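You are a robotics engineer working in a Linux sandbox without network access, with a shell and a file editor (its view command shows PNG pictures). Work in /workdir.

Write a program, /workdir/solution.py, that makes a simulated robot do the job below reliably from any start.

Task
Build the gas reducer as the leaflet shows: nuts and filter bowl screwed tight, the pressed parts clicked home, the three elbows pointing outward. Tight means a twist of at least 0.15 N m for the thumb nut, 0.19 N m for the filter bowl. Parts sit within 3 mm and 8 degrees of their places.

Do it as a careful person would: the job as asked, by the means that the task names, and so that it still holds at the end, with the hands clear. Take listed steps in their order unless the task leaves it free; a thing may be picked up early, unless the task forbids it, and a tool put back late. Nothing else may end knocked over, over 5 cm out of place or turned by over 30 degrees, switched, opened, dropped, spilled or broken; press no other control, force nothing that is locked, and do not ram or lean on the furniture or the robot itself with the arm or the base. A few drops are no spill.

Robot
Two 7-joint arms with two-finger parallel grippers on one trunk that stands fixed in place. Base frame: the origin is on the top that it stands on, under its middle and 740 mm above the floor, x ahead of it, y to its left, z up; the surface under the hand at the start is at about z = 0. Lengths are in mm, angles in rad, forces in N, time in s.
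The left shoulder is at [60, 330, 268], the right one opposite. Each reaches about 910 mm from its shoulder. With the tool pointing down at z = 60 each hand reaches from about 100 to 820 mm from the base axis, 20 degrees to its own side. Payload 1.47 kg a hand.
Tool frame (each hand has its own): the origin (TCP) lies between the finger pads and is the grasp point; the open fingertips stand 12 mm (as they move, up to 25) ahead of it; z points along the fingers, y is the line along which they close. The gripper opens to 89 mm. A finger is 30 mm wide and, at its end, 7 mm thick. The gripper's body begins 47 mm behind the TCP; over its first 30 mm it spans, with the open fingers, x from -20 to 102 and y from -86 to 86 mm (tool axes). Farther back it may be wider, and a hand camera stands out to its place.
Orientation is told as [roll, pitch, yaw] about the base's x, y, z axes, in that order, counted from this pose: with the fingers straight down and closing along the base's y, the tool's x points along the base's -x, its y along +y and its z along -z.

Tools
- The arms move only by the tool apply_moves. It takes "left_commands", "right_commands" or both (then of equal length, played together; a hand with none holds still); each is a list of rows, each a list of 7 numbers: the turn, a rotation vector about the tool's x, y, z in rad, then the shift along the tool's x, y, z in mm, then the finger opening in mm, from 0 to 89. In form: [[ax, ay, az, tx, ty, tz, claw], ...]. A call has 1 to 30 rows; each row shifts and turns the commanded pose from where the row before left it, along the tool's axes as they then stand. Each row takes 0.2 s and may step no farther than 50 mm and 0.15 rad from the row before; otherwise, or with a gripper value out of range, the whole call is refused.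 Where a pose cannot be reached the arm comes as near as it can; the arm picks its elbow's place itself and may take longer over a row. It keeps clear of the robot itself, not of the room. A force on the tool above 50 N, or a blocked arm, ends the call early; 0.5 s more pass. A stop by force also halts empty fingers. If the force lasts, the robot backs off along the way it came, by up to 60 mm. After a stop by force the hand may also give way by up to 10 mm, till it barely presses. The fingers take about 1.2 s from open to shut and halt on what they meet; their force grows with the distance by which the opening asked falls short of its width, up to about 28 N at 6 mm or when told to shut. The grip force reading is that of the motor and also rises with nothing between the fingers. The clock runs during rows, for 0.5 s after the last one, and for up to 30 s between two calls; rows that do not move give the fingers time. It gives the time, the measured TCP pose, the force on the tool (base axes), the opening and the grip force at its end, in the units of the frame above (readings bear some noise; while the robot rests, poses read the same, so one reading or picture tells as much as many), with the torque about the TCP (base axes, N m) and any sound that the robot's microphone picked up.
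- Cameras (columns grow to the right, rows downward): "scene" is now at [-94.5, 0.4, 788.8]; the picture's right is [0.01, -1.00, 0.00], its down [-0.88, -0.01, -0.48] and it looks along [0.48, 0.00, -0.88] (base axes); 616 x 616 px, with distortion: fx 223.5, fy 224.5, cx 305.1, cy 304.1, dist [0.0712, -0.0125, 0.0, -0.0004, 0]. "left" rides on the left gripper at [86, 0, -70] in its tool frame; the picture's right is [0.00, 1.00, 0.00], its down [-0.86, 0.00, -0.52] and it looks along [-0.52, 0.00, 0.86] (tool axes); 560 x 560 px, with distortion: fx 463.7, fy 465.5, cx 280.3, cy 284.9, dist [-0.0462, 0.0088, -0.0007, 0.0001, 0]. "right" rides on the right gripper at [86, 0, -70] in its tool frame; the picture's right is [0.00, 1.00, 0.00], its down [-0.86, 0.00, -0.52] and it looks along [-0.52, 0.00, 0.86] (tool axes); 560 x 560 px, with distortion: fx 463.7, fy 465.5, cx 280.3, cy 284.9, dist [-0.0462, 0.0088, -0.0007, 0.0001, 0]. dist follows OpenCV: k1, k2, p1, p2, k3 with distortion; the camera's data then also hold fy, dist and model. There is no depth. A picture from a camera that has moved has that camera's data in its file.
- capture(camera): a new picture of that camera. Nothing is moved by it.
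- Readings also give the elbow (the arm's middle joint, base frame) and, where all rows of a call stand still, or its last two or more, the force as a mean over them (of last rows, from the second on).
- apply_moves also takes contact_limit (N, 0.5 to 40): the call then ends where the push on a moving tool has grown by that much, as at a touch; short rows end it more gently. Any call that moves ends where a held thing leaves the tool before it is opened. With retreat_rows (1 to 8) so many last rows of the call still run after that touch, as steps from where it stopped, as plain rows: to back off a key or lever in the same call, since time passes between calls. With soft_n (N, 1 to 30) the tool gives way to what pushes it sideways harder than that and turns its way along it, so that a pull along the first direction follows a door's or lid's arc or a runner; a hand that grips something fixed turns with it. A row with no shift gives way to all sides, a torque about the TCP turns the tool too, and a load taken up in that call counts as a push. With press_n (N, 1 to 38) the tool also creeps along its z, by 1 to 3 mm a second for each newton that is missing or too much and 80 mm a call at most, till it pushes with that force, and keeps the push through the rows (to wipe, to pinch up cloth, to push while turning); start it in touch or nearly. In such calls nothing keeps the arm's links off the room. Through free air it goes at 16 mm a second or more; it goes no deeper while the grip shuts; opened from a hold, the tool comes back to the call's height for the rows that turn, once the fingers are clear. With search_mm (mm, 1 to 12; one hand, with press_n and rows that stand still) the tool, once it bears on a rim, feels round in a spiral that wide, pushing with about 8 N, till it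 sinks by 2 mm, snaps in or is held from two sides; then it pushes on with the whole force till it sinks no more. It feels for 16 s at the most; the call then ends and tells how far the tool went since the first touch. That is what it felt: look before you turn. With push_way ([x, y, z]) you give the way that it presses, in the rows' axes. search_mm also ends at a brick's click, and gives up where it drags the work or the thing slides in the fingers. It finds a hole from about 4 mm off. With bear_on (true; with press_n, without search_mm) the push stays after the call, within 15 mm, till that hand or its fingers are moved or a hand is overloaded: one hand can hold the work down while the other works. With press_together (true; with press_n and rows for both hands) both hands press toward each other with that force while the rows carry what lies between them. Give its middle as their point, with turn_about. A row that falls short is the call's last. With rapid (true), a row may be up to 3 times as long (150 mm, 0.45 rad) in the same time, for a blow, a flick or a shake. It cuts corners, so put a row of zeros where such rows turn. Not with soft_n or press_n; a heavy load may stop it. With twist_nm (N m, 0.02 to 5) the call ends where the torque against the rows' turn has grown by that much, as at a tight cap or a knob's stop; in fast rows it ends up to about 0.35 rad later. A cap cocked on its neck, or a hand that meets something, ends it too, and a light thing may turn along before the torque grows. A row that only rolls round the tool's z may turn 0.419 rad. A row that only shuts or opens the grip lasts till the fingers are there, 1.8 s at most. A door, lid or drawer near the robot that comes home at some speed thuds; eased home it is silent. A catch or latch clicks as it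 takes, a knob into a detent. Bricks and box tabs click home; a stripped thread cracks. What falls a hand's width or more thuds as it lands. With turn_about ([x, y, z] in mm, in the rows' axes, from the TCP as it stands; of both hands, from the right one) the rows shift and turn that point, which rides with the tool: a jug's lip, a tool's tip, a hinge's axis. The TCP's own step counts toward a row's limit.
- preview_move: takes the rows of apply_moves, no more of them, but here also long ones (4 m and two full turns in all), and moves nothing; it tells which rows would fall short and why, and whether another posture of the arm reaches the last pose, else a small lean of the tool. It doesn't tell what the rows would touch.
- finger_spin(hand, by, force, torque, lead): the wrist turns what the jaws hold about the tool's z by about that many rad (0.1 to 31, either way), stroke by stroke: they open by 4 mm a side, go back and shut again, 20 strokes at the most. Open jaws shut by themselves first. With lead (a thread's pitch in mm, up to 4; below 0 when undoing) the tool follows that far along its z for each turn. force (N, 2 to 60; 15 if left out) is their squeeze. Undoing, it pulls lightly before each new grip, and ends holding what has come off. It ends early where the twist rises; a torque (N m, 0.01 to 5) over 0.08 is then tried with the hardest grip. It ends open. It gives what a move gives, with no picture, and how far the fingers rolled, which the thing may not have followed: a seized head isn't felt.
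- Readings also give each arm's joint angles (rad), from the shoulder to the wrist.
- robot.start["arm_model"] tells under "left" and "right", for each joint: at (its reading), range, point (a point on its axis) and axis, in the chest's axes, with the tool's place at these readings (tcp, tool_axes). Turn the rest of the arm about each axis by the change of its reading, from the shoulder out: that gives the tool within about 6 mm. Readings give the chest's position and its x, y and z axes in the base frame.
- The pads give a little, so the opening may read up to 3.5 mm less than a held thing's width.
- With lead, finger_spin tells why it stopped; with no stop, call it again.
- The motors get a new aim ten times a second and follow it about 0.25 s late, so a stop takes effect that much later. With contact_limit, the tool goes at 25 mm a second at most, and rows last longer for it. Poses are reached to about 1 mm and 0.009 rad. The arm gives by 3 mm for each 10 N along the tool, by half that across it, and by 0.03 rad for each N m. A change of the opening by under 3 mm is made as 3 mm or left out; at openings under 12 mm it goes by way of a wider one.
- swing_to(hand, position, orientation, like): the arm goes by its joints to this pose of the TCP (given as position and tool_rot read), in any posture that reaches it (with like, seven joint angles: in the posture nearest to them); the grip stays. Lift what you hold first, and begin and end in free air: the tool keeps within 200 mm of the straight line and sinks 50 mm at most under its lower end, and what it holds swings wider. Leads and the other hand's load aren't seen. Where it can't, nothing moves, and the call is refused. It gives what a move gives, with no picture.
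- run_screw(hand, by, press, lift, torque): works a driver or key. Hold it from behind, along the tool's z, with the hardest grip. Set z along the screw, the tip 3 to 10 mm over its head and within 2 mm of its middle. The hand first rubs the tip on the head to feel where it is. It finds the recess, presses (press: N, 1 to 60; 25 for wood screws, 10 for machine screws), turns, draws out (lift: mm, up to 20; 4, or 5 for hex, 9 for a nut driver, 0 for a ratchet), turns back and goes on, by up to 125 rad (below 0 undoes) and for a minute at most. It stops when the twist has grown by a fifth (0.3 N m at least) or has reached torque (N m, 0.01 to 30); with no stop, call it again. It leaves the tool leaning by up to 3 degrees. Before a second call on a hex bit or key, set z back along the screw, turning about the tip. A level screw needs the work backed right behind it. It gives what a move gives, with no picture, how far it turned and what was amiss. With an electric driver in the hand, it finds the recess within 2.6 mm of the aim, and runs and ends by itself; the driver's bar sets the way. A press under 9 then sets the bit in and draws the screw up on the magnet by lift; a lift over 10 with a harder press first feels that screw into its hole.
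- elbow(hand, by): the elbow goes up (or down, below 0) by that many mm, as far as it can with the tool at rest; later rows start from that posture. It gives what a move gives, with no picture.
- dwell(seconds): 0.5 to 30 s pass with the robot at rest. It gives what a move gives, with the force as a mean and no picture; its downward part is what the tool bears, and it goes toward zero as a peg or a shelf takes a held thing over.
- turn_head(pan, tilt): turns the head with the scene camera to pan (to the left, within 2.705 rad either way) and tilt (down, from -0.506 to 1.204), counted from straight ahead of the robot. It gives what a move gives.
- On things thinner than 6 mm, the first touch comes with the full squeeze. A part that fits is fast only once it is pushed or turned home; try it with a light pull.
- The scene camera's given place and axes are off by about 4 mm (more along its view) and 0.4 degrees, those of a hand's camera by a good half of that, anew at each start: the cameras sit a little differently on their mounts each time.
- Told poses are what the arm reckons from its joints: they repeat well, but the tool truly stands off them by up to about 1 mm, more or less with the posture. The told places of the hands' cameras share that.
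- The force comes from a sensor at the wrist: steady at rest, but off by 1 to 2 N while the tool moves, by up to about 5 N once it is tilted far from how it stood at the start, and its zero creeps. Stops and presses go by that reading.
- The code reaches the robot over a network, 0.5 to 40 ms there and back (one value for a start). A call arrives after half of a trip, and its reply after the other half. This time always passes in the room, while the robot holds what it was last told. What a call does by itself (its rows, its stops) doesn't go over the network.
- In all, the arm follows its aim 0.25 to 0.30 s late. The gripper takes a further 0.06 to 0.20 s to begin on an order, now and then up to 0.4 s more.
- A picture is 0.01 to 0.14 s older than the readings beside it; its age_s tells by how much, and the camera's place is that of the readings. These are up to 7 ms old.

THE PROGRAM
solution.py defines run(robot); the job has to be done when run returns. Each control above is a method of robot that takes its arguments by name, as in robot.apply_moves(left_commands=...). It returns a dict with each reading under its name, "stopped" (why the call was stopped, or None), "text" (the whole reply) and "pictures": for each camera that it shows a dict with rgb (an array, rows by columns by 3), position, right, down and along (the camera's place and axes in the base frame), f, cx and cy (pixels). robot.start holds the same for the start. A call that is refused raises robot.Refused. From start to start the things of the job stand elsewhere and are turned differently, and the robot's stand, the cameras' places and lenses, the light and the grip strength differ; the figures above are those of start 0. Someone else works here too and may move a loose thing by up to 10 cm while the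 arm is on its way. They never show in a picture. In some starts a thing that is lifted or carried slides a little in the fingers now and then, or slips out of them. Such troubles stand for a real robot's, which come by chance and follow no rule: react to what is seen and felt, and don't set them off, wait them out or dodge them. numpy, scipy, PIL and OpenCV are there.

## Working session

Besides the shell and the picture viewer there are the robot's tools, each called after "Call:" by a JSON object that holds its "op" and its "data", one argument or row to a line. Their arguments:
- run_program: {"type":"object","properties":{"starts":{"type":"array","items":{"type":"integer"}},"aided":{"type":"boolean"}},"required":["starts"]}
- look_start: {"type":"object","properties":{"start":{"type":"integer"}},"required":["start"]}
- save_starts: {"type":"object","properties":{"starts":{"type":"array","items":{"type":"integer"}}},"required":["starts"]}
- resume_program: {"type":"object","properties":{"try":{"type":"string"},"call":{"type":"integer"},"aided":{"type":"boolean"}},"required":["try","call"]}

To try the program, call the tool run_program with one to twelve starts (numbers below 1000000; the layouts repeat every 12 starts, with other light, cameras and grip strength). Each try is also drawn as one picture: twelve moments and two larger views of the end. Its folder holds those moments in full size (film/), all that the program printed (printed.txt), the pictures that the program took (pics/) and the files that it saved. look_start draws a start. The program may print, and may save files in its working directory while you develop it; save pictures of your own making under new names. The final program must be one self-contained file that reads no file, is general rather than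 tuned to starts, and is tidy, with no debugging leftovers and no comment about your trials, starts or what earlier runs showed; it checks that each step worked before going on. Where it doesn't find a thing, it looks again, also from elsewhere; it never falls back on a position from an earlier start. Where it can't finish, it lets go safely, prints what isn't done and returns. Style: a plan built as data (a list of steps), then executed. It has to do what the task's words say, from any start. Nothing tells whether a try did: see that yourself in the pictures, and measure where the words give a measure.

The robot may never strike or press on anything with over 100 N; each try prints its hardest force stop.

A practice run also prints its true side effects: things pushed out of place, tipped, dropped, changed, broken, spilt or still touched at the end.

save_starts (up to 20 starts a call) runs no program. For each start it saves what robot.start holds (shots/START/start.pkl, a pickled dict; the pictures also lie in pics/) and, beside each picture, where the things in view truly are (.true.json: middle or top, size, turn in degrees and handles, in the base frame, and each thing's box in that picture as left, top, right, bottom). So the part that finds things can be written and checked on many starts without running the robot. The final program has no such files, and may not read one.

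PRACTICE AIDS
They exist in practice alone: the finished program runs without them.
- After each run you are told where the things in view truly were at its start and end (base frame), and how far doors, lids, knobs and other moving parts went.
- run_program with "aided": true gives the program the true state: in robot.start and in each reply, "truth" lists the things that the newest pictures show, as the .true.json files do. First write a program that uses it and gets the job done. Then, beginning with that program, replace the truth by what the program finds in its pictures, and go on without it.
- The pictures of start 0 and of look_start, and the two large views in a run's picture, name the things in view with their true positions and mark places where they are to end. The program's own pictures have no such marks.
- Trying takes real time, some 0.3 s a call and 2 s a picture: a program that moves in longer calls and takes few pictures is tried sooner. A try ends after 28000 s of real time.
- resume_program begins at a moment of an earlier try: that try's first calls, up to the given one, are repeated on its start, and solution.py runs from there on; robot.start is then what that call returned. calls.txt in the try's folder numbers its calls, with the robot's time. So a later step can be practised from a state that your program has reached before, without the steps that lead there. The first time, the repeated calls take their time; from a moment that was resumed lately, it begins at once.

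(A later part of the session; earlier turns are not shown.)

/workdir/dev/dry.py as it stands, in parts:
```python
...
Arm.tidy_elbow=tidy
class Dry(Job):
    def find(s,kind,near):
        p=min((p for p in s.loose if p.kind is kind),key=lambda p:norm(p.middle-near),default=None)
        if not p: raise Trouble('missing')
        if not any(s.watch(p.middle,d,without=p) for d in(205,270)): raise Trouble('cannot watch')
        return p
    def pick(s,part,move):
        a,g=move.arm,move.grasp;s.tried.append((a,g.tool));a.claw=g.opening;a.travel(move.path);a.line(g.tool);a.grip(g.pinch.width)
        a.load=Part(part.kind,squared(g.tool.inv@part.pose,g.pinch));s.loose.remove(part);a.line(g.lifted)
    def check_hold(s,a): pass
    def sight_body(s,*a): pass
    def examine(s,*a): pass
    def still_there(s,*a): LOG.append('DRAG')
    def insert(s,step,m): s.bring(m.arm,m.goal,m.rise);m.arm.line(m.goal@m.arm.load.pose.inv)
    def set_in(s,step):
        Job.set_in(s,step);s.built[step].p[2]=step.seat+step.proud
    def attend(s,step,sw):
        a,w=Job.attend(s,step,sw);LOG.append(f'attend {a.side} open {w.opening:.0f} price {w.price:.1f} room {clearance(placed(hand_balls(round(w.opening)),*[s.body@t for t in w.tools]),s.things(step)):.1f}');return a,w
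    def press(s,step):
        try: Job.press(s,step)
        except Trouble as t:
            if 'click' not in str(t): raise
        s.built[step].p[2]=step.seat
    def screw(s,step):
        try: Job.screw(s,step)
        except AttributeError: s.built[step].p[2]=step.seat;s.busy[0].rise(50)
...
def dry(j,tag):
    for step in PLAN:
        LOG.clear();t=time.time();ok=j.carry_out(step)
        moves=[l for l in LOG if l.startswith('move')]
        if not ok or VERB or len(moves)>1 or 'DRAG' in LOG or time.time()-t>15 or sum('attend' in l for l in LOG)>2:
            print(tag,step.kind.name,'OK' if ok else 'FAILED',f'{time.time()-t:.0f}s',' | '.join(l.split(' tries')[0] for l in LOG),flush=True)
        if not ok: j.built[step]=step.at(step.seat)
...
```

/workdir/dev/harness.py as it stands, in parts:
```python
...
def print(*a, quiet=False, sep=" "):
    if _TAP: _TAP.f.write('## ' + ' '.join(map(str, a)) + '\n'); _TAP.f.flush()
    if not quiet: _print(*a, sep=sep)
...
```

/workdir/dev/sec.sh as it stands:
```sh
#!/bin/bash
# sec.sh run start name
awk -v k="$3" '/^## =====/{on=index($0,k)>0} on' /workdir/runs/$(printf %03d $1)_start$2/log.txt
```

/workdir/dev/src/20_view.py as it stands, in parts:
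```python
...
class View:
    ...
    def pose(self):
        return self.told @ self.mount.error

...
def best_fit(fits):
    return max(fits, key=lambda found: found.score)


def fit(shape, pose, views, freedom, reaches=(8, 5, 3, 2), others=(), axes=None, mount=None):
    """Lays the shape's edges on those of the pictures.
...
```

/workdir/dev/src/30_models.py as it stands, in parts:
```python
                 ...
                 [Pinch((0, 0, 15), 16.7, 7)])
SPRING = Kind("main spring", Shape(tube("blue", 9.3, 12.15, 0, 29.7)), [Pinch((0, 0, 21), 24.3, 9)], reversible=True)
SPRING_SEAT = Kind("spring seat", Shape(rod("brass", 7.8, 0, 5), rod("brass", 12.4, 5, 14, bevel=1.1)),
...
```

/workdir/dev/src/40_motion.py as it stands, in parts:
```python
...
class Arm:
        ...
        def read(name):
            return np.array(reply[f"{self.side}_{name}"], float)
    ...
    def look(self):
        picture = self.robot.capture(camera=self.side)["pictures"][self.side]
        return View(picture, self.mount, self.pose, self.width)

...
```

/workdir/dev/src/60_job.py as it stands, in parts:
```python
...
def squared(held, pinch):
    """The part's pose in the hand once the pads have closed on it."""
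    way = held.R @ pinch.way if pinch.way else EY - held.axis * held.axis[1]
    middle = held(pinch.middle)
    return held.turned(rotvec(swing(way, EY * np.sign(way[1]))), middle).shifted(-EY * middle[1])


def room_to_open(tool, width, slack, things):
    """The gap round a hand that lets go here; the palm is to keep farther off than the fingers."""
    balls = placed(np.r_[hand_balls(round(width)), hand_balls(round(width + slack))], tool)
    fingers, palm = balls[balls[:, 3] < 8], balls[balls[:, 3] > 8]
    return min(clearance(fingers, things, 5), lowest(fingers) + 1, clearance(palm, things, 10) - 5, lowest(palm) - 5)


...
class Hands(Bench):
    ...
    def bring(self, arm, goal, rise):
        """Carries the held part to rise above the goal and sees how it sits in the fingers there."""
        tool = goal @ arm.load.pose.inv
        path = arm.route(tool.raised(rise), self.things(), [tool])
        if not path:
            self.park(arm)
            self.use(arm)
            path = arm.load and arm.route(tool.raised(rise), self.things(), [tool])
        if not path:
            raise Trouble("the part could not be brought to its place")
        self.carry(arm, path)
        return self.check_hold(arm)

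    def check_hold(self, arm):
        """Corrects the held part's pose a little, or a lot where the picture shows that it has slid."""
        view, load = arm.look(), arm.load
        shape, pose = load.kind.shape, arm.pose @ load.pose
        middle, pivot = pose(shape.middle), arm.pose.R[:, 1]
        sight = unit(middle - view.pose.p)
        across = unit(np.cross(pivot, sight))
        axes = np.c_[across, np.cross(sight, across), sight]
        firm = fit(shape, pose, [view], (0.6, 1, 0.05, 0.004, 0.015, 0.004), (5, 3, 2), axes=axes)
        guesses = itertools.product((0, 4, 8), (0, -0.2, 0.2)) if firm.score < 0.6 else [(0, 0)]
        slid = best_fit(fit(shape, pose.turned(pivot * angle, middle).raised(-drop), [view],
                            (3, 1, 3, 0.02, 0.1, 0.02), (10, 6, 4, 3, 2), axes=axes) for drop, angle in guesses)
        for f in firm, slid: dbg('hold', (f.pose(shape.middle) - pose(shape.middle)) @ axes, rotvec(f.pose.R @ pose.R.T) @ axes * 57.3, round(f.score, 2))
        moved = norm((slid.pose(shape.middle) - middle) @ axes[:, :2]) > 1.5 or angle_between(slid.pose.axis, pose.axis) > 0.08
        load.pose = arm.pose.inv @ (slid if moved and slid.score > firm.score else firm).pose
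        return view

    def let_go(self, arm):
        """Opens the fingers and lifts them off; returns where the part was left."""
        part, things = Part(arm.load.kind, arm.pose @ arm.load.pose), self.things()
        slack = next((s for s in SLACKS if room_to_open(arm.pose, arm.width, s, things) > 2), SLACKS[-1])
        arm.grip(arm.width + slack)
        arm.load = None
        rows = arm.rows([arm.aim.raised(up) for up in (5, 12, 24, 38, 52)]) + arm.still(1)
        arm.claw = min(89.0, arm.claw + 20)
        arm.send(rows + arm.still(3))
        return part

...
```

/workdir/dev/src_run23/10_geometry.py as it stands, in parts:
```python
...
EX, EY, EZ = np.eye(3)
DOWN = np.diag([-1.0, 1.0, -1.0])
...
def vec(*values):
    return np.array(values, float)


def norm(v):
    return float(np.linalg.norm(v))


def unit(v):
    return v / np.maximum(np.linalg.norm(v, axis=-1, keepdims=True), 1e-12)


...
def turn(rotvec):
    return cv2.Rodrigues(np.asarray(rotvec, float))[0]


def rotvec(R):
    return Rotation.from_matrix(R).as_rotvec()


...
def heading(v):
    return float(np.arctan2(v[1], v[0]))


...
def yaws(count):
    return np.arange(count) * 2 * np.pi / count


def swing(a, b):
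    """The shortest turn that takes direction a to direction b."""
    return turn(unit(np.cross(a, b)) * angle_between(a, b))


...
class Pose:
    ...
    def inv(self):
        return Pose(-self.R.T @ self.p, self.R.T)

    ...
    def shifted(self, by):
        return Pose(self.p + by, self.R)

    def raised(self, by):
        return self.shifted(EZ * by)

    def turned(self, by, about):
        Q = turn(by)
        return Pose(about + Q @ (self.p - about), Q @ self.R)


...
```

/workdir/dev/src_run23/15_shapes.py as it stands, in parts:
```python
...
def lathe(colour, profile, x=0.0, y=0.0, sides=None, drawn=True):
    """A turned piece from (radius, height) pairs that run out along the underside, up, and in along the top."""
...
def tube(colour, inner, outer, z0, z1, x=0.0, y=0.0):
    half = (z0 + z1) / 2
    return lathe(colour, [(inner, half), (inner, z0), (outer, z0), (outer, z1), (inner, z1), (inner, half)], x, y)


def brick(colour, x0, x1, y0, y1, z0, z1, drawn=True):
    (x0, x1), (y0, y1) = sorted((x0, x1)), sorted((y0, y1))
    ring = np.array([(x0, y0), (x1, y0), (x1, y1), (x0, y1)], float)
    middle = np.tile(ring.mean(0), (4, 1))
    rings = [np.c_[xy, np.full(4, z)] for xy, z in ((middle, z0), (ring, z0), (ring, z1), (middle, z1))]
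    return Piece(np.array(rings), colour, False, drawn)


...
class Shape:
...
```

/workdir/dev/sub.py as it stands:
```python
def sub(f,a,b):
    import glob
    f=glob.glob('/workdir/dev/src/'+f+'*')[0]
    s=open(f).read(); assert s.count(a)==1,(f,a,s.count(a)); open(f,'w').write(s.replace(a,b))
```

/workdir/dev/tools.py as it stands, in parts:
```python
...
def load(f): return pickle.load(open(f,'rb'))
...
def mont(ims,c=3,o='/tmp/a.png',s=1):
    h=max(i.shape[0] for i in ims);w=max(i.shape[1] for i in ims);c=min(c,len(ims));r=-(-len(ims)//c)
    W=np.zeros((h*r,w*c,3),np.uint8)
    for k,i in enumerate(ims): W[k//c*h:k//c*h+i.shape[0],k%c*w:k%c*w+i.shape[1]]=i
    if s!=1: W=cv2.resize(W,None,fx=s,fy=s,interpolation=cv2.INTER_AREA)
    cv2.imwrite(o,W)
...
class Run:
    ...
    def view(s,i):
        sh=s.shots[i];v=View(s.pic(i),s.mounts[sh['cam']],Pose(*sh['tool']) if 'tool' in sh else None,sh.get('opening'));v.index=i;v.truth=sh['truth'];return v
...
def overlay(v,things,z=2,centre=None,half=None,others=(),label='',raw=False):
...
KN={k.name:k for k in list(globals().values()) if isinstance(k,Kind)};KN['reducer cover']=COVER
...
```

View /tmp/a.png

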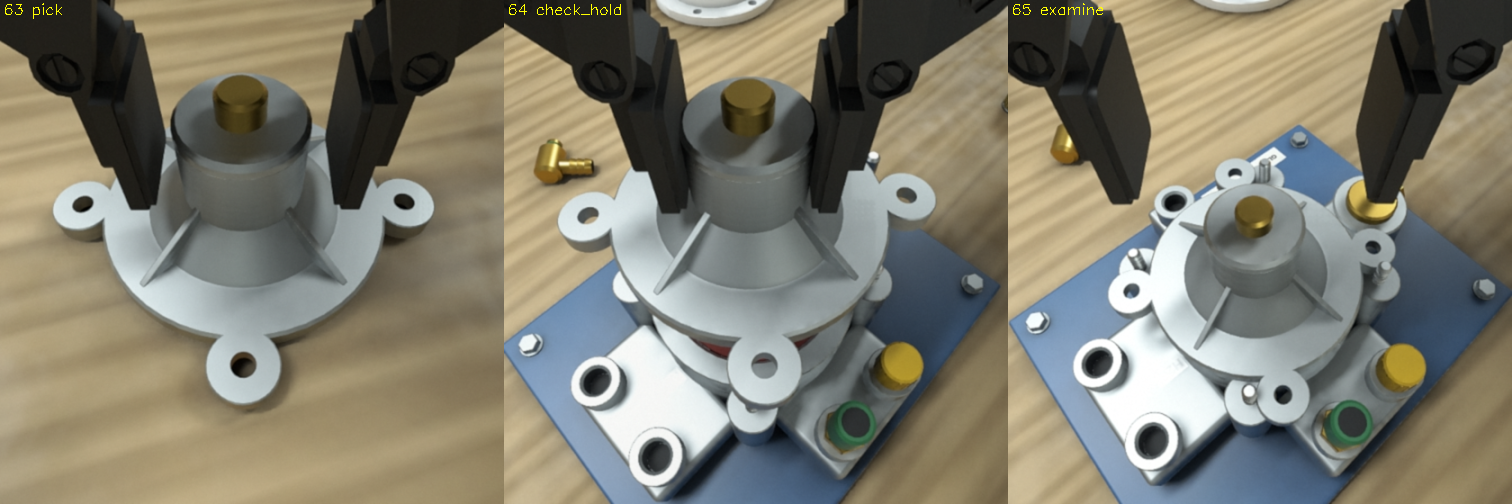

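```bash
cd /workdir && cat > dev/holds.py <<'EOF'
import re,glob,sys,numpy as np
num=lambda s:[float(x) for x in re.findall(r'-?\d+\.?\d*',s)]
for d in sorted(sum((glob.glob(f'/workdir/runs/{int(n):03d}_*') for n in sys.argv[1:]),[])):
    L=open(d+'/log.txt').read().split('\n');name='';pic=None
    for i,l in enumerate(L):
        if l.startswith('## ====='): name=l[9:]
        if 'capture' in l: pic=l.split('#')[-1].strip()
        if l.startswith('## hold') and L[i+1].startswith('## hold'):
            a,b=num(l),num(L[i+1])
            moved=(np.hypot(b[0],b[1])>1.5 or np.linalg.norm(b[3:6])>4.6) and b[6]>a[6]
            nxt=[]
            for m in L[i+2:i+22]:
                if m.startswith(('## touch','## search')): nxt.append(m[3:9]+str(num(m)[:3]))
                if m.startswith(('## relaxed','## ===','## seen')): break
            srch=any(n.startswith('search') for n in nxt) and (name!='thumb nut' or num(nxt[0])[2]>1.3)
            if moved or srch or a[6]<.45: print(d[-11:],pic,name,'SLID' if moved else '',a[6],b,*nxt)
EOF
python3 dev/holds.py 28
```

```text
028_start36 45 valve pin  0.63 [0.02, -0.17, 1.61, -0.1, -3.13, 0.06, 0.9] touch [0.34, 0.41, 2.8] search[0.87, -0.26, -1.1]
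028_start36 60 main spring SLID 0.56 [-0.02, 0.7, -2.86, 0.28, -15.02, 0.06, 0.7] touch [0.16, -0.76, 9.84] search[1.03, 0.54, 3.79] search[3.57, -0.46, 0.97]
028_start36 107 adjuster cap  0.83 [0.11, 0.2, 0.64, -0.02, 0.05, 0.05, 0.85] touch [0.2, -0.66, 4.55] search[-1.01, -0.35, -0.25]
028_start36 114 filter element  0.76 [0.19, 0.15, 0.28, -0.18, -0.91, 0.11, 0.76] touch [0.49, -0.38, 35.24] search[0.83, -0.51, -1.25]
028_start37 29 valve pin  0.64 [0.12, 0.03, -2.51, 0.17, 1.17, -0.18, 0.79] touch [-0.23, 0.07, 4.03] search[-0.88, -0.85, -0.34]
028_start37 44 main spring SLID 0.47 [0.67, 0.2, 2.21, 0.17, -10.48, -0.04, 0.73] touch [0.82, 0.43, 18.18] search[-1.07, 0.49, -1.26]
028_start37 95 adjuster cap  0.74 [-0.09, 0.09, 1.01, 0.06, -1.18, -0.04, 0.78] touch [0.37, 0.57, 4.08] search[-0.26, -0.13, -0.62]
028_start37 119 gas elbow  0.28 [-1.44, 0.25, -2.59, -0.46, 1.39, -0.66, 0.62]
028_start37 123 gas elbow  0.72 [-0.02, 0.02, -0.04, -0.01, -0.54, 0.45, 0.74] touch [-0.16, 0.35, 5.24] search[0.52, 1.13, -0.12]
028_start39 44 valve lever SLID 0.58 [2.57, 0.22, -0.6, 0.1, 9.15, 0.1, 0.69] touch [0.15, -0.27, -1.01]
028_start39 64 cover  0.38 [0.42, 0.51, 0.83, 0.1, 1.17, 0.05, 0.39] touch [1.21, -0.34, 15.07] search[0.18, -2.46, -1.92]
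028_start39 101 adjuster cap  0.85 [-0.41, 0.28, 0.66, -0.11, -1.07, 0.12, 0.87] touch [0.18, 0.12, 5.22] search[0.32, -1.78, -0.18]
028_start39 108 filter element  0.76 [-0.06, 0.35, 1.12, 0.45, 1.28, -0.44, 0.67] touch [1.07, -0.66, 35.27] search[1.17, -0.16, -0.93]
028_start41 39 valve pin  0.59 [-0.16, -0.1, -2.86, -0.1, 1.58, 0.11, 0.74] touch [0.28, -0.46, 2.9] search[-0.32, -0.72, -0.35]
028_start41 44 valve lever SLID 0.6 [-1.95, 0.27, -1.29, 0.11, -4.44, 0.15, 0.75] touch [0.39, -0.69, 4.07] search[0.66, -1.23, 0.13]
028_start41 54 main spring SLID 0.47 [0.79, 0.41, 4.75, 0.13, 5.18, -0.2, 0.63] touch [0.52, 0.37, 14.51] search[-2.78, -1.63, -1.54]
028_start41 101 adjuster cap  0.72 [-0.13, 0.32, 0.75, 0.03, 1.02, -0.05, 0.76] touch [0.33, -0.46, 4.59] search[0.9, 0.29, -1.51]
028_start41 123 gas elbow SLID 0.45 [-0.53, -0.23, -2.0, 0.01, -7.58, 1.34, 0.56] touch [1.04, -1.77, 8.09] search[1.3, 3.87, -0.11]
028_start41 136 water elbow  0.63 [0.53, -0.01, 0.18, 0.03, -0.97, 0.3, 0.65] touch [-0.2, -0.44, 5.01] search[-0.32, -0.39, -0.23]
028_start41 157 water elbow  0.58 [0.14, -0.18, 0.3, 0.02, 3.24, -0.4, 0.63] touch [1.01, 0.09, 4.05] search[1.36, -0.02, -0.33]
028_start42 50 valve lever SLID 0.17 [-2.54, -0.15, -0.23, 0.0, 2.74, 0.04, 0.97] touch [0.99, 0.12, 2.15] search[0.44, 0.18, 1.15]
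028_start42 60 main spring SLID 0.49 [0.34, 0.03, 2.2, 0.34, -10.6, -0.18, 0.71] touch [0.31, -0.01, 15.83] search[1.23, 2.01, -3.26]
028_start43 36 valve pin  0.64 [0.04, 0.09, -2.7, 0.1, 1.06, -0.11, 0.83] touch [0.2, -0.1, 3.97] search[-0.11, 0.06, -0.32]
028_start43 51 main spring SLID 0.59 [-1.81, 0.28, 1.58, -0.17, -6.16, 0.2, 0.78] touch [-0.27, 0.39, 15.05] search[-0.1, 0.15, -2.85]
028_start43 119 filter bowl  0.71 [0.35, 0.07, -0.89, 0.0, 1.27, -0.08, 0.73] touch [-0.41, -0.3, 41.2] search[-0.46, 0.49, 39.33]
028_start43 120 filter bowl  0.44 [-1.12, -0.1, -1.3, 0.01, 1.18, -0.03, 0.74] touch [-0.03, -0.49, 38.9] search[-1.53, -0.73, 37.32]
028_start43 121 filter bowl SLID 0.16 [-1.96, -0.87, 2.46, -0.11, 3.01, 0.11, 0.48] touch [-0.45, 0.3, 38.86] search[-2.17, 0.24, 37.79]
028_start43 122 filter bowl  0.44 [-1.37, 0.44, -0.74, -0.15, -4.56, -0.09, 0.7]
028_start43 146 water elbow  0.65 [0.24, -0.01, -0.16, -0.02, 3.71, 0.17, 0.69] touch [0.22, 0.36, 4.96] search[0.21, -0.34, -0.34]
028_start43 155 water elbow  0.56 [0.45, 0.08, -1.46, 0.11, 3.7, 0.25, 0.68] touch [0.06, -0.33, 5.59] search[-0.78, -0.33, -0.32]
028_start44 45 valve lever  0.64 [-0.18, -0.26, -3.23, -0.29, 0.33, -0.02, 0.83] touch [0.75, -0.51, 4.3] search[-1.21, -2.03, -1.71]
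028_start44 55 main spring SLID 0.6 [0.01, 0.18, -3.88, -0.08, -15.31, 0.09, 0.74] touch [-0.03, 0.14, 10.12] search[2.69, 1.11, 3.38] search[0.79, -1.89, 3.53]
028_start44 60 spring seat  0.9 [0.25, -0.01, 0.77, -0.09, -0.82, 0.05, 0.92] touch [0.3, -0.12, 4.36] search[0.42, -1.56, -0.64]
028_start44 106 adjuster cap  0.82 [0.08, 0.11, 0.9, 0.05, 0.12, -0.04, 0.84] touch [0.42, -0.31, 4.32] search[0.71, 0.13, -0.27]
028_start44 152 water elbow  0.64 [-0.11, 0.05, -0.29, 0.02, -0.98, 0.85, 0.64] touch [-0.49, -0.43, 5.22] search[-1.25, -0.55, -0.45]
028_start45 35 temperature sensor  0.71 [-0.34, 0.26, -3.42, -0.03, -5.65, 0.36, 0.69] touch [-0.77, -0.31, 6.26] search[-2.74, 1.34, -0.77]
028_start45 57 main spring SLID 0.37 [2.3, -1.13, 6.06, -0.18, -3.49, 0.23, 0.65] touch [-0.05, 0.38, 14.15] search[0.56, -0.97, -4.35]
028_start45 97 thumb nut SLID 0.62 [0.45, -1.66, 1.62, -0.02, 1.63, 0.04, 0.82] touch [-0.14, 0.08, -0.2] search[-1.39, -1.17, -0.71]
028_start45 104 adjuster cap SLID 0.46 [0.55, -1.75, 3.62, 0.07, 0.49, -0.03, 0.84] touch [0.24, 0.4, 3.7] search[-0.14, 0.02, -1.3]
028_start45 111 filter element SLID 0.44 [1.18, -1.72, 2.33, 0.06, -0.8, -0.02, 0.73] touch [0.14, 0.3, 34.25] search[-0.16, 0.54, -1.24]
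028_start45 116 ring magnet  0.51 [0.47, -1.17, 3.55, -0.15, 2.38, 0.08, 0.68] touch [0.15, 0.23, 1.7] search[-0.6, -0.33, 1.41]
028_start45 121 filter bowl  0.4 [0.03, -1.49, 0.99, 0.08, -1.14, 0.16, 0.58]
028_start45 132 gas elbow  0.68 [-0.23, -1.04, 0.2, -0.02, -0.16, 0.38, 0.72] touch [0.92, 1.32, 4.54] search[1.95, 1.71, -0.92]
028_start45 148 water elbow  0.53 [0.38, -1.37, 0.41, -0.23, -0.5, -0.47, 0.69] touch [0.43, 0.28, 8.02] search[-4.07, 4.6, 2.57] search[-3.56, 4.93, 0.82]
028_start46 44 main spring SLID 0.48 [0.54, 0.35, 2.04, -0.01, -6.29, 0.17, 0.76] touch [0.4, -0.54, 16.0] search[0.8, 0.3, -2.71]
028_start46 161 water elbow  0.63 [-0.22, -0.43, -0.83, -0.01, 2.86, 0.33, 0.66] touch [0.11, 0.69, 5.34] search[-0.78, -0.46, -0.74]
028_start47 36 valve lever  0.64 [-0.15, -0.46, -0.53, -0.28, -0.37, -0.2, 0.66] touch [-0.11, -0.59, 2.96] search[1.29, -0.89, -1.36]
028_start47 46 main spring SLID 0.51 [0.08, 0.29, 1.35, 0.04, -7.58, 0.08, 0.71] touch [0.07, -0.37, 14.96] search[1.73, -1.44, -2.64]
028_start47 89 adjuster cap  0.82 [0.43, 0.1, 0.65, 0.01, 0.29, -0.03, 0.83] touch [0.29, 0.18, 4.17] search[0.51, 0.37, -0.43]
028_start47 101 ring magnet  0.73 [0.09, 0.02, 1.75, 0.03, -1.33, -0.08, 0.81] touch [0.66, -0.25, 9.42] search[-0.7, -0.02, -0.78]
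028_start47 117 gas elbow  0.62 [0.2, 0.06, -0.79, -0.06, -2.53, 0.52, 0.72] touch [0.05, 0.27, 4.39] search[0.47, 1.17, -1.11]
```

```bash
cd /workdir && cat > dev/presses.py <<'EOF'
import re,glob,sys,numpy as np
num=lambda s:[float(x) for x in re.findall(r'-?\d+\.?\d*',s)]
for d in sorted(sum((glob.glob(f'/workdir/runs/{int(n):03d}_*') for n in sys.argv[1:]),[])):
    L=[l for l in open(d+'/log.txt').read().split('\n') if l.startswith('##')];out=[]
    for i,l in enumerate(L):
        if l.startswith('## ====='): name=l[9:]
        if l.startswith('## measure'): last=num(l)
        if l.startswith('## top') and 'elbow' in name:
            k=next(k for k in range(i,len(L)) if L[k].startswith('## measure'));m=num(L[k]);p=num(L[k-2])
            out.append(f"{name[0]} yaw {last[6]:.0f}>{m[6]:.0f} z {last[3]:.1f}>{m[3]:.1f} F{p[0]:.0f} top {num(l)[0]:.1f}>{p[1]:.1f}")
    print(d[-2:],' | '.join(out))
EOF
python3 dev/presses.py 28;  dev/sec.sh 28 41 "gas elbow" | grep -v preview | cut -c1-330 | tail -18
```

```text
36 g yaw -1>-1 z 1.1>0.4 F24 top 1.2>-0.3 | w yaw 1>-0 z 1.7>0.1 F18 top 1.0>-0.3 | w yaw 2>2 z 1.5>-0.2 F18 top 1.5>-0.1
37 g yaw 0>1 z 1.0>0.1 F29 top 0.9>-0.6 | w yaw -0>-1 z 1.3>0.9 F12 top 2.1>0.6 | w yaw 1>0 z 1.1>0.5 F18 top 0.9>-0.4
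39 
41 g yaw -1>-8 z 1.9>2.8 F24 top 2.0>0.7 | w yaw -1>2 z 1.9>-0.5 F24 top 1.3>0.2 | w yaw -1>-1 z 2.1>0.1 F24 top 1.3>0.3
42 
43 g yaw -1>-2 z 1.0>1.1 F24 top 1.5>0.3 | w yaw 0>-0 z 2.2>0.3 F24 top 1.1>-0.2 | w yaw 1>0 z 1.9>0.3 F18 top 1.3>0.1
44 g yaw -2>-1 z 1.5>0.8 F29 top 2.0>0.5 | w yaw 1>1 z 1.7>0.5 F24 top 0.5>-0.9 | w yaw -3>-7 z 1.7>1.2 F24 top 0.1>-1.3
45 g yaw 1>2 z 1.3>0.4 F24 top 3.4>2.4 | w yaw -0>-1 z 1.0>0.1 F24 top 1.3>-0.2 | w yaw -2>-3 z 2.5>0.7 F24 top 3.5>2.2
46 g yaw -1>-2 z 0.9>1.0 F29 top 1.1>-0.0 | w yaw 2>-1 z 1.3>0.9 F29 top 1.8>0.4 | w yaw 0>0 z 1.5>-0.1 F24 top 1.7>0.5
47 g yaw -1>-1 z 1.1>0.4 F24 top 1.8>0.7 | w yaw 0>-1 z 1.8>0.7 F18 top 1.0>-0.1 | w yaw 1>1 z 2.5>0.1 F18 top 1.5>0.1
627 t1800.0 apply_moves {'left':(3,[0.0,0.0,0.0,0.0,0.0,0.0],0.0)} -> [272.3,100.1,136.5] [-0.002,-0.001,1.178] [-0.8,0.5,0.2] [-0.05,-0.14,-0.02] 0.0 15.4 q[1.6,-0.6,-0.8,2.7,-0.5,0.9,-0.7] 
628 t1801.6 apply_moves {'left':(5,[-0.0,0.0,-0.0,-0.18,-0.78,39.98],0.0)} -> [273.8,100.3,96.4] [0.002,-0.005,1.178] [-0.8,0.7,0.8] [-0.08,-0.13,-0.02] 0.0 15.4 q[1.7,-0.5,-0.9,2.7,-0.5,0.8,-0.7] 
629 t1803.6 apply_moves {'left':(10,[0.0,0.01,-0.0,0.58,0.46,10.88],0.0),'contact_limit':3} -> [273.3,99.3,90.6] [0.002,-0.005,1.178] [-0.9,0.2,1.0] [-0.03,-0.11,-0.02] 0.0 14.8 q[1.7,-0.4,-0.9,2.7,-0.5,0.7,-0.7] stopped in row 8 (left hand): the force on the tool changed by as much as was asked; the commanded pose now lies on t
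## top 2.01
630 t1805.8 apply_moves {'left':(8,[0.0,0.0,0.0,0.0,0.0,0.0],0.0),'press_n':12,'push_way':[-0.11572691143076694,0.2589357317359952,0.9589366865445499]} -> [273.7,99.2,90.3] [-0.004,0.0,1.18] [-2.6,2.7,15.1] [0.03,-0.11,-0.01] 0.0 22.2 q[1.7,-0.4,-0.9,2.8,-0.5,0.7,-0.7] 
## pressed 12 1.71 [-2.6  2.7 15.1] 0
631 t1807.9 apply_moves {'left':(8,[0.0,0.0,0.0,0.0,0.0,0.0],0.0),'press_n':18,'push_way':[-0.12085154670967617,0.26452771527493874,0.9567758313781238]} -> [273.6,99.2,90.2] [-0.005,0.002,1.18] [-2.6,3.3,19.9] [0.07,-0.12,-0.02] 0.0 22.0 q[1.7,-0.4,-0.9,2.8,-0.5,0.7,-0.7] 
## pressed 18 1.61 [-2.6  3.3 19.9] 0
632 t1810.1 apply_moves {'left':(8,[0.0,0.0,0.0,0.0,0.0,0.0],0.0),'press_n':24,'push_way':[-0.12282784814877519,0.26545490411530515,0.9562672291782651]} -> [273.4,99.9,89.3] [-0.005,0.002,1.18] [-3.6,5.8,25.7] [0.13,-0.08,-0.04] 0.0 22.6 q[1.7,-0.4,-0.9,2.8,-0.5,0.7,-0.7] heard: snap
## pressed 24 0.71 [-3.6  5.8 25.7] 1
633 t1812.2 apply_moves {'left':(8,[0.0,0.0,0.0,0.0,0.0,0.0],0.0),'press_n':15,'push_way':[-0.12255529279722055,0.26558115780760005,0.9562671430227867]} -> [273.4,99.9,89.3] [-0.004,0.0,1.18] [-3.0,2.9,15.6] [0.05,-0.12,-0.02] 0.0 21.5 q[1.7,-0.4,-0.9,2.8,-0.5,0.7,-0.7] 
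634 t1813.6 apply_moves {'left':(4,[0.0,0.0,0.0,-0.24,0.55,-5.33],0.0)} -> [272.1,101.2,89.5] [-0.007,0.002,1.18] [0.9,0.1,3.1] [-0.03,-0.19,-0.02] 0.0 14.8 q[1.7,-0.4,-0.9,2.8,-0.5,0.7,-0.7] 
635 t1815.0 apply_moves {'left':(4,[0.0,0.0,0.0,-0.02,-0.37,-0.83],0.0)} -> [271.7,101.6,89.5] [-0.003,0.0,1.18] [-1.0,0.4,0.3] [-0.01,-0.15,-0.02] 0.0 15.3 q[1.7,-0.4,-0.9,2.8,-0.5,0.7,-0.7] 
636 t1816.5 apply_moves {'left':(5,[-0.0,0.0,0.0,0.95,-2.02,-26.02],0.0)} -> [273.6,100.0,116.0] [0.007,0.002,1.18] [-0.9,0.4,0.2] [-0.03,-0.14,-0.03] 0.0 15.1 q[1.7,-0.5,-0.9,2.7,-0.5,0.8,-0.7] 
637 t1818.5 apply_moves {'left':(3,[0.0,0.0,0.0,0.0,0.0,0.0],50.0)} -> [273.6,100.0,115.8] [0.007,0.0,1.18] [-0.9,0.1,0.2] [0.01,-0.14,-0.02] 49.9 0.0 q[1.7,-0.5,-0.9,2.7,-0.5,0.8,-0.7] 
638 tNone capture {'camera':'left'} -> #128 
## body [344.64 100.33  -0.66] 0.0019 0.67 2294
## measure 1 [-0.22 -0.49  2.76] [-0.49 -2.06] yaw -8.2 0.66 615
```

```bash
cd /workdir && cat > /tmp/t.py <<'EOF'
exec(open('/workdir/dev/tools.py').read())
ims=[]
for s,i in((42,60),(36,60),(44,55),(46,44)):
    r=Run(28,s)
    for k in(i-1,i,i+1):
        v=r.view(k);c=v.tool((0,0,24)) if k<=i else v.tool((0,0,75))
        ims.append(overlay(v,[],z=2.2,centre=c,half=75,label=f'{s} {k}'))
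mont(ims,6)
EOF
python3 /tmp/t.py
```

```text
(no output)
```

View /tmp/a.png

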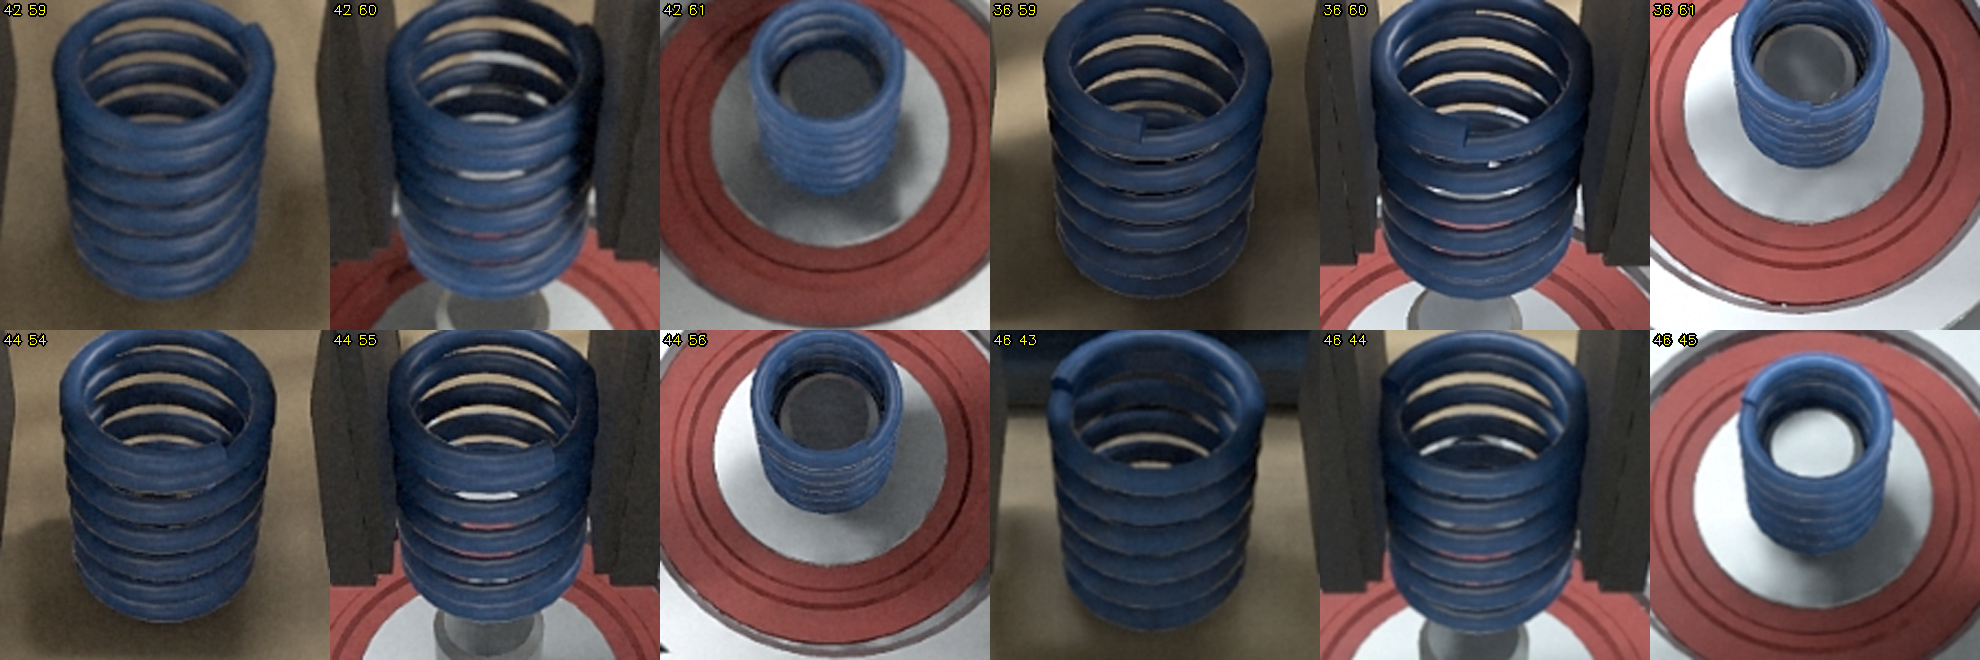

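```bash
cd /workdir && cat > dev/holdset.py <<'EOF'
exec(open('/workdir/dev/tools.py').read())
import re
num=lambda s:[float(x) for x in re.findall(r'-?\d+\.?\d*',s)]
def holdset(n):
    out=[]
    for d in sorted(glob.glob(f'/workdir/runs/{n:03d}_*')):
        s=int(d.split('start')[-1]);r=Run(n,s);held=None
        for l in open(d+'/log.txt'):
            if l.startswith('## ====='): kind=KN[l[9:].strip()]
            if 'capture' in l: pic=int(l.split('#')[-1])
            if l.startswith('## move'): op=num(l)[2]
            if l.startswith('## between'):
                x=num(l);v=r.view(pic);pinch=min(kind.pinches,key=lambda p:abs(p.width+11-op))
                R0=swing(unit(vec(*x[3:6])),EZ) if x[5]>-.999 else DOWN
                way=R0@pinch.way if pinch.way else np.cross(R0[:,2],EZ)
                c=[]
                for k in(0,np.pi):
                    R=turn(EZ*(heading(v.tool.R[:,1])-heading(way)+k))@R0;p=Pose(x[:3]-R@kind.shape.middle,R)
                    c.append((fit(kind.shape,p,[v],(.3,.3,0,0,0,.02),(3,2)).score,p))
                held=squared(v.tool.inv@max(c,key=first)[1],pinch)
            if l.startswith('## hold') and held: out.append((s,pic,kind.name,held.p,held.R));held=None
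    return out
if __name__=='__main__': pickle.dump(holdset(28),open('/tmp/holds28.pkl','wb'))
EOF
python3 dev/holdset.py; cat > /tmp/t.py <<'EOF'
exec(open('/workdir/dev/tools.py').read())
H=load('/tmp/holds28.pkl');runs={}
def coil(r,h,w):
    arc=[(r-w+w*np.sin(a),w-w*np.cos(a)) for a in np.linspace(0,np.pi/2,4)]
    return Shape(lathe('blue',[(0,0),*arc,*[(x,h-z) for x,z in arc[::-1]],(0,h)]))
def ring(ri,r,h):
    w=(r-ri)/2;arc=[(r-w+w*np.sin(a),w-w*np.cos(a)) for a in np.linspace(-np.pi/2,np.pi/2,7)]
    return Shape(lathe('blue',[(ri,h/2),*arc,*[(x,h-z) for x,z in arc[::-1]],(ri,h/2)]))
for s,pic,name,p,R in H:
    if name!='main spring': continue
    r=runs.setdefault(s,Run(28,s));v=r.view(pic);pose=v.tool@Pose(p,R);o=[]
    for shape in(SPRING.shape,coil(12.15,29.7,1.4),ring(9.3,12.15,29.7)):
        middle,pivot=pose(shape.middle),v.tool.R[:,1];sight=unit(middle-v.pose.p);across=unit(np.cross(pivot,sight));axes=np.c_[across,np.cross(sight,across),sight]
        for fr,re in(((.6,1,2,.004,.015,.004),(5,3,2)),((3,1,3,.02,.1,.02),(10,6,4,3,2))):
            f=fit(shape,pose,[v],fr,re,axes=axes);d=(f.pose(shape.middle)-middle)@axes
            o.append(f'{d[0]:4.1f} {d[2]:4.1f} {rotvec(f.pose.R@pose.R.T)@pivot*57.3:3.0f} {f.score:.2f}')
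    print(s,' | '.join(o))
EOF
python3 /tmp/t.py
```

```text
36 -0.0  1.2   0 0.58 | -0.5  3.9  -4 0.65 | -0.7  1.8  -0 0.87 | -0.7  1.4  -3 0.92 | -0.8  1.8  -0 0.85 | -0.8  2.2  -0 0.85
37 -0.7  1.5  -1 0.57 | -0.7  1.4  -1 0.59 | -0.0  2.6  -0 0.74 |  0.2  1.7  -3 0.82 | -0.0  2.9   0 0.77 |  0.0  3.4   0 0.81
39 -0.4 -0.6   0 0.60 | -0.4 -0.7   1 0.61 |  0.7  1.4  -0 0.94 |  0.7  1.1  -1 0.93 |  0.6  1.5   0 0.82 |  0.7  0.6  -2 0.87
41  0.3  1.4   0 0.56 |  0.8  4.7   5 0.61 |  0.5 -0.7   0 0.60 |  1.2  3.5   8 0.78 |  0.5 -0.6  -0 0.56 |  1.1  2.2   0 0.86
42  0.2  1.5   0 0.55 | -0.2  5.3  -1 0.58 |  0.1  1.7  -0 0.62 | -0.0  2.2  -4 0.77 | -0.5  1.7  -0 0.74 | -0.3  4.1   1 0.76
43 -0.2 -0.1  -0 0.59 | -1.8  1.7  -6 0.78 | -0.1  0.3  -0 0.40 | -2.2  0.9   0 0.94 | -0.4  0.8   1 0.49 | -2.0 -0.3  -3 0.91
44  0.2 -0.3  -0 0.60 | -0.6  4.0  -3 0.70 | -0.7  0.8  -0 0.78 | -0.8  1.7  -1 0.88 | -0.6  0.5  -0 0.73 | -0.9  2.3   1 0.81
45 -0.4  0.9  -0 0.41 |  0.7  3.4   5 0.51 | -0.0  0.1   0 0.41 |  1.5  1.4  -2 0.71 | -0.0  0.5  -0 0.42 |  1.4  2.2   1 0.68
46 -0.1  2.2  -1 0.59 |  0.1  6.4   2 0.67 |  0.2  1.6  -0 0.93 |  0.2  1.4  -1 0.93 |  0.2  1.5  -0 0.77 |  0.4 -0.1  -4 0.91
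47  0.2  2.5   1 0.62 | -0.5  6.5   2 0.68 | -0.3  1.6  -0 0.92 | -0.3  1.3  -1 0.92 | -0.3  1.3  -0 0.81 | -0.3  1.4  -1 0.83
```

```bash
cd /workdir && cat > /tmp/p1.py <<'EOF'
exec(open('/workdir/dev/sub.py').read())
sub('15','''def brick(''','''def coil(colour, inner, outer, height):
    """A tube whose ends are rounded like wire."""
    wire = (outer - inner) / 2
    end = [(outer - wire - wire * np.cos(a), wire - wire * np.sin(a)) for a in yaws(12)[:7]]
    return lathe(colour, [(inner, height / 2), *end, *((r, height - z) for r, z in end[::-1]), (inner, height / 2)])


def brick(''')
sub('30','tube("blue", 9.3, 12.15, 0, 29.7)','coil("blue", 9.3, 12.1, 29.7)')
s=open('dev/src/60_job.py').read()
a=s.index('    def check_hold');b=s.index('    def let_go')
s=s[:a]+s[b:]
s=s.replace('''        return self.check_hold(arm)
''','''        view = arm.look()
        arm.load.pose = arm.pose.inv @ seen_in_hand(arm.load.kind, arm.pose @ arm.load.pose, view)
        return view
''')
s=s.replace('''def room_to_open(''','''def seen_in_hand(kind, pose, view):
    """A held part's pose, corrected a little, or a lot where the picture shows that it has slid or rolled."""
    middle, pivot = pose(kind.shape.middle), view.tool.R[:, 1]
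    sight = unit(middle - view.pose.p)
    own = unit(pose.axis - pivot * (pose.axis @ pivot)) if kind.folds else view.tool.axis
    axes = np.c_[np.cross(pivot, own), pivot, own]
    firm = fit(kind.shape, pose, [view], (1, 1, 1, 0.004, 0.015, 0.008 * bool(kind.folds)), (5, 3, 2), axes=axes)
    guesses = [pose]
    if firm.score < 0.6:
        turns = [0 * own, 0.2 * pivot, -0.2 * pivot] + [own * angle for angle in (-0.2, -0.1, 0.1, 0.2) if kind.folds]
        guesses = [pose.turned(by, middle).raised(-drop) for by in turns for drop in (0, 3, 7)]
    slid = best_fit(fit(kind.shape, guess, [view], (2, 1, 2, 0.02, 0.07, 0.07 * bool(kind.folds)), (10, 6, 4, 3, 2),
                        axes=axes) for guess in guesses)
    change = rotvec(slid.pose.R @ firm.pose.R.T)
    moved = norm(np.cross(slid.pose(kind.shape.middle) - firm.pose(kind.shape.middle), sight))
    moved += norm(change) * kind.shape.radius
    for f in firm, slid: dbg('hold', (f.pose(kind.shape.middle) - middle) @ view.tool.R, rotvec(f.pose.R @ pose.R.T) @ axes * 57.3, round(f.score, 2))
    if moved > 1 and slid.score > firm.score + max(0.1, norm(change)):
        dbg('slid')
        return slid.pose
    return firm.pose.shifted(sight * (sight @ (middle - firm.pose(kind.shape.middle))))


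def room_to_open(''')
open('dev/src/60_job.py','w').write(s)
s=open('dev/dry.py').read().replace("    def check_hold(s,a): pass\n","").replace("class Dry(Job):","def seen_in_hand(k,p,v): return p\nclass Dry(Job):");open('dev/dry.py','w').write(s)
EOF
python3 /tmp/p1.py; cat > /tmp/t.py <<'EOF'
exec(open('/workdir/dev/tools.py').read())
H=load('/tmp/holds28.pkl');runs={};L=[]
np.set_printoptions(precision=1)
def dbg(*a): L.append(a[1:])
for s,pic,name,p,R in H:
    r=runs.setdefault(s,Run(28,s));v=r.view(pic);pose=v.tool@Pose(p,R);L.clear()
    seen_in_hand(KN[name],pose,v)
    if len(L)>2 or L[0][2]<.5 or name=='cover': print(s,pic,name,'SLID'*(len(L)>2),*L[0],'|',*L[1])
EOF
python3 /tmp/t.py
```

```text
36 70 cover  [-0.   0.5  0.1] [ 0.2 -0.2  0.3] 0.6 | [0.  0.5 0.1] [ 0.2 -0.5  0.3] 0.6
37 54 cover  [-0.4  0.1  0.2] [-0.1  0.3  0.1] 0.53 | [0.  0.1 0.2] [-0.1 -0.7 -0.1] 0.47
37 58 cover  [-0.   0.1  0.1] [0.1 0.  0.1] 0.59 | [0.1 0.1 0.2] [ 0.1 -0.6  0. ] 0.59
37 119 gas elbow SLID [-0.2  0.2  0.2] [-0.   0.3 -0.1] 0.28 | [ 1.   0.1 -1.5] [-0.7  1.  -8.4] 0.64
37 141 water elbow SLID [-0.4  0.3 -0.7] [ 0. -0. -0.] 0.52 | [ 0.   0.3 -0.3] [ 0.2  0.2 -4.1] 0.63
39 64 cover SLID [-0.2  0.5  0.8] [-0.   0.7 -0.1] 0.4 | [-0.2  0.5  0.8] [0.  0.4 4.2] 0.59
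41 44 valve lever SLID [-0.2  0.3 -0.1] [-0.  0.  0.] 0.61 | [1.  0.3 0.7] [-0.   4.  -0.2] 0.73
41 68 cover  [-0.1  0.2  0. ] [-0.  -0.   0.2] 0.56 | [0.  0.2 0.1] [ 0.  -0.4  0.3] 0.56
41 123 gas elbow  [-0.3  0.  -0.4] [ 0.   0.1 -0. ] 0.44 | [ 1.5 -0.1 -1.5] [  0.6  -4.3 -13.9] 0.66
41 132 water elbow SLID [-0.1 -0.3 -0.8] [ 0.  -0.2 -0. ] 0.52 | [-0.4 -0.2  0.2] [ 0.3 -0.6 -6.2] 0.68
41 145 water elbow SLID [-0.7  0.3  0. ] [-0.  -0.2 -0. ] 0.46 | [ 1.2  0.4 -1.7] [ 0.3  2.3 -4.2] 0.63
41 153 water elbow SLID [-0.5 -0.4 -0.4] [0.  0.1 0. ] 0.46 | [-0.3 -0.4  0.4] [ 0.8 -0.   4.7] 0.62
42 41 valve pin SLID [ 0.3  0.1 -0.1] [ 0.  -0.1 -0. ] 0.6 | [-1.3  0.1  0.8] [ 0.1 -3.7  0. ] 0.93
42 50 valve lever SLID [ 0.1 -0.1  0.1] [-0. -0. -0.] 0.18 | [ 0.5 -0.2 -0.6] [-0.2 -6.1 -0. ] 0.79
43 41 valve lever SLID [ 0.3 -0.1 -0.3] [-0.  -0.1  0.1] 0.59 | [-0.3  0.  -0.4] [-0.1  2.1  0.5] 0.69
43 51 main spring SLID [-0.3 -0.4  0. ] [-0.   0.3  0. ] 0.44 | [-1.2  0.2 -1.7] [-0.2 -2.6  0. ] 0.9
43 61 cover  [ 0.2 -0.  -0.1] [ 0.2 -0.7  0. ] 0.57 | [ 0.2 -0.  -0. ] [ 0.3 -0.7  0.1] 0.57
43 137 gas elbow SLID [ 0.4 -0.1 -0.7] [-0.1  0.5 -0.1] 0.69 | [ 0.8  0.2 -0.7] [-0.9  1.  -2.6] 0.8
44 65 cover  [-0.  -0.   0.1] [ 0.2 -0.2 -0.1] 0.6 | [-0.  -0.   0.1] [ 0.2 -0.1 -0. ] 0.6
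44 139 water elbow SLID [-0.1  0.3 -0. ] [-0.1 -0.3 -0. ] 0.55 | [ 0.2  0.3 -0.1] [-0.1 -1.7 -5.8] 0.71
45 57 main spring SLID [-0.1 -0.1  0. ] [ 0.  -0.1 -0. ] 0.36 | [-1.  -1.3  3.8] [-0.  0. -0.] 0.72
45 67 cover  [-0.1  0.4  0.1] [-0.1  0.4 -0. ] 0.54 | [0.  0.4 0.3] [-0.1 -0.8 -0.1] 0.54
45 111 filter element SLID [ 0.  -0.6 -0.1] [ 0.  -0.2 -0. ] 0.42 | [-0.7 -1.7  2.5] [ 0.1 -0.8  0. ] 0.73
45 116 ring magnet SLID [ 0.  -1.  -0.2] [-0.   0.1  0. ] 0.52 | [-1.8 -1.1  2.6] [-0.2  2.5 -0. ] 0.67
45 121 filter bowl SLID [-0.  -0.2  0.1] [-0.  -0.6 -0. ] 0.39 | [-0.6 -1.5  0.7] [-0.  -1.2 -0. ] 0.59
45 148 water elbow SLID [ 0.1 -0.1  0.2] [-0.  0. -0.] 0.54 | [-0.5 -1.5  1.1] [ -0.   -0.2 -10.5] 0.72
46 44 main spring SLID [-0.5  0.2  0.8] [ 0.  -0.2 -0. ] 0.76 | [0.5 0.2 0. ] [-0.4 -3.7 -0. ] 0.89
46 54 cover  [-0.2 -0.2  0.3] [ 0.3  0.6 -0.2] 0.54 | [-0.1 -0.2  0.4] [ 0.5 -0.6  0.2] 0.54
46 157 water elbow SLID [-0.2  0.   0.2] [-0.   0.3 -0. ] 0.48 | [ 0.6  0.  -0.4] [-0.  -0.1 -4.6] 0.64
47 31 valve pin SLID [ 0.  -0.1 -0.2] [-0.   0.1 -0. ] 0.59 | [-0.9 -0.2 -0.1] [-0.2 -5.3  0. ] 0.9
47 56 cover  [-0.2 -0.1  0.2] [-0.2  0.5 -0. ] 0.6 | [-0.2 -0.   0.2] [-0.2  0.6 -0. ] 0.6
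47 135 water elbow SLID [ 0.2 -0.3 -1.3] [-0.   0.3 -0.1] 0.57 | [ 1.4 -0.1 -1.4] [-0.4  0.7 -4.5] 0.7
```

```bash
cd /workdir && cat > /tmp/t.py <<'EOF'
exec(open('/workdir/dev/tools.py').read())
H=load('/tmp/holds28.pkl');ims=[]
for s,pic,name,p,R in H:
    if (s,pic) in((42,41),(47,31),(36,45),(41,123),(45,148),(42,50)):
        v=Run(28,s).view(pic);pose=v.tool@Pose(p,R);sh=KN[name].shape;h=int(sh.radius*4)+6
        ims.append(overlay(v,[(sh,pose)],z=200/h,centre=pose(sh.middle),half=h,label=f'{s} {pic}'))
r=Run(28,43)
for k in(118,119): v=r.view(k);ims.append(overlay(v,[],z=.72,label=f'43 {k}'))
mont(ims,4)
EOF
python3 /tmp/t.py; dev/sec.sh 28 43 bowl | grep -E '^##|capture' | cut -c1-160 | head -24
```

```text
## ===== filter bowl
580 tNone capture {'camera':'right'} -> #116 
## seen filter bowl[218. 236.]-0
## move left yaw 0.91 tilt 0.95 open 51.5 to [345. 187.  37.] yaw -3.27 tries 1 price 11.2 effort 0.4 sprawl 0.04 0.04
587 tNone capture {'camera':'left'} -> #117 
## there [ 0.39 -0.11  0.  ] 0.76 0.84
590 tNone capture {'camera':'left'} -> #118 
## there [0.26 0.09 0.  ] 0.7 0.81
## between [219.12 235.54  19.07] up [-1.   -0.02  0.02] off [-0.21  0.42  0.05]
## width 0.5
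595 tNone capture {'camera':'left'} -> #119 
## hold [-0.06 -0.1   0.  ] [-0.    0.53  0.01] 0.71
## hold [ 0.35  0.07 -0.89] [ 0.    1.27 -0.08] 0.73
## body [344.89 100.2    0.82] 0.0015 0.74 1874
## touch True [-0.41 -0.3  41.2 ]
## search [-0.46  0.49 39.33] 
## relaxed [ 0.44  0.42 40.32] [-0.2 -0.1  0. ]
604 tNone capture {'camera':'left'} -> #120 
## hold [ 0.26  0.44 -0.  ] [ 0.    0.17 -0.01] 0.44
## hold [-1.12 -0.1  -1.3 ] [ 0.01  1.18 -0.03] 0.74
## body [345.02 100.42   0.96] 0.0014 0.74 1861
## touch True [-0.03 -0.49 38.9 ]
## search [-1.53 -0.73 37.32] 
## relaxed [-1.83 -0.6  37.81] [ 0.1  0.3 -0.4]
```

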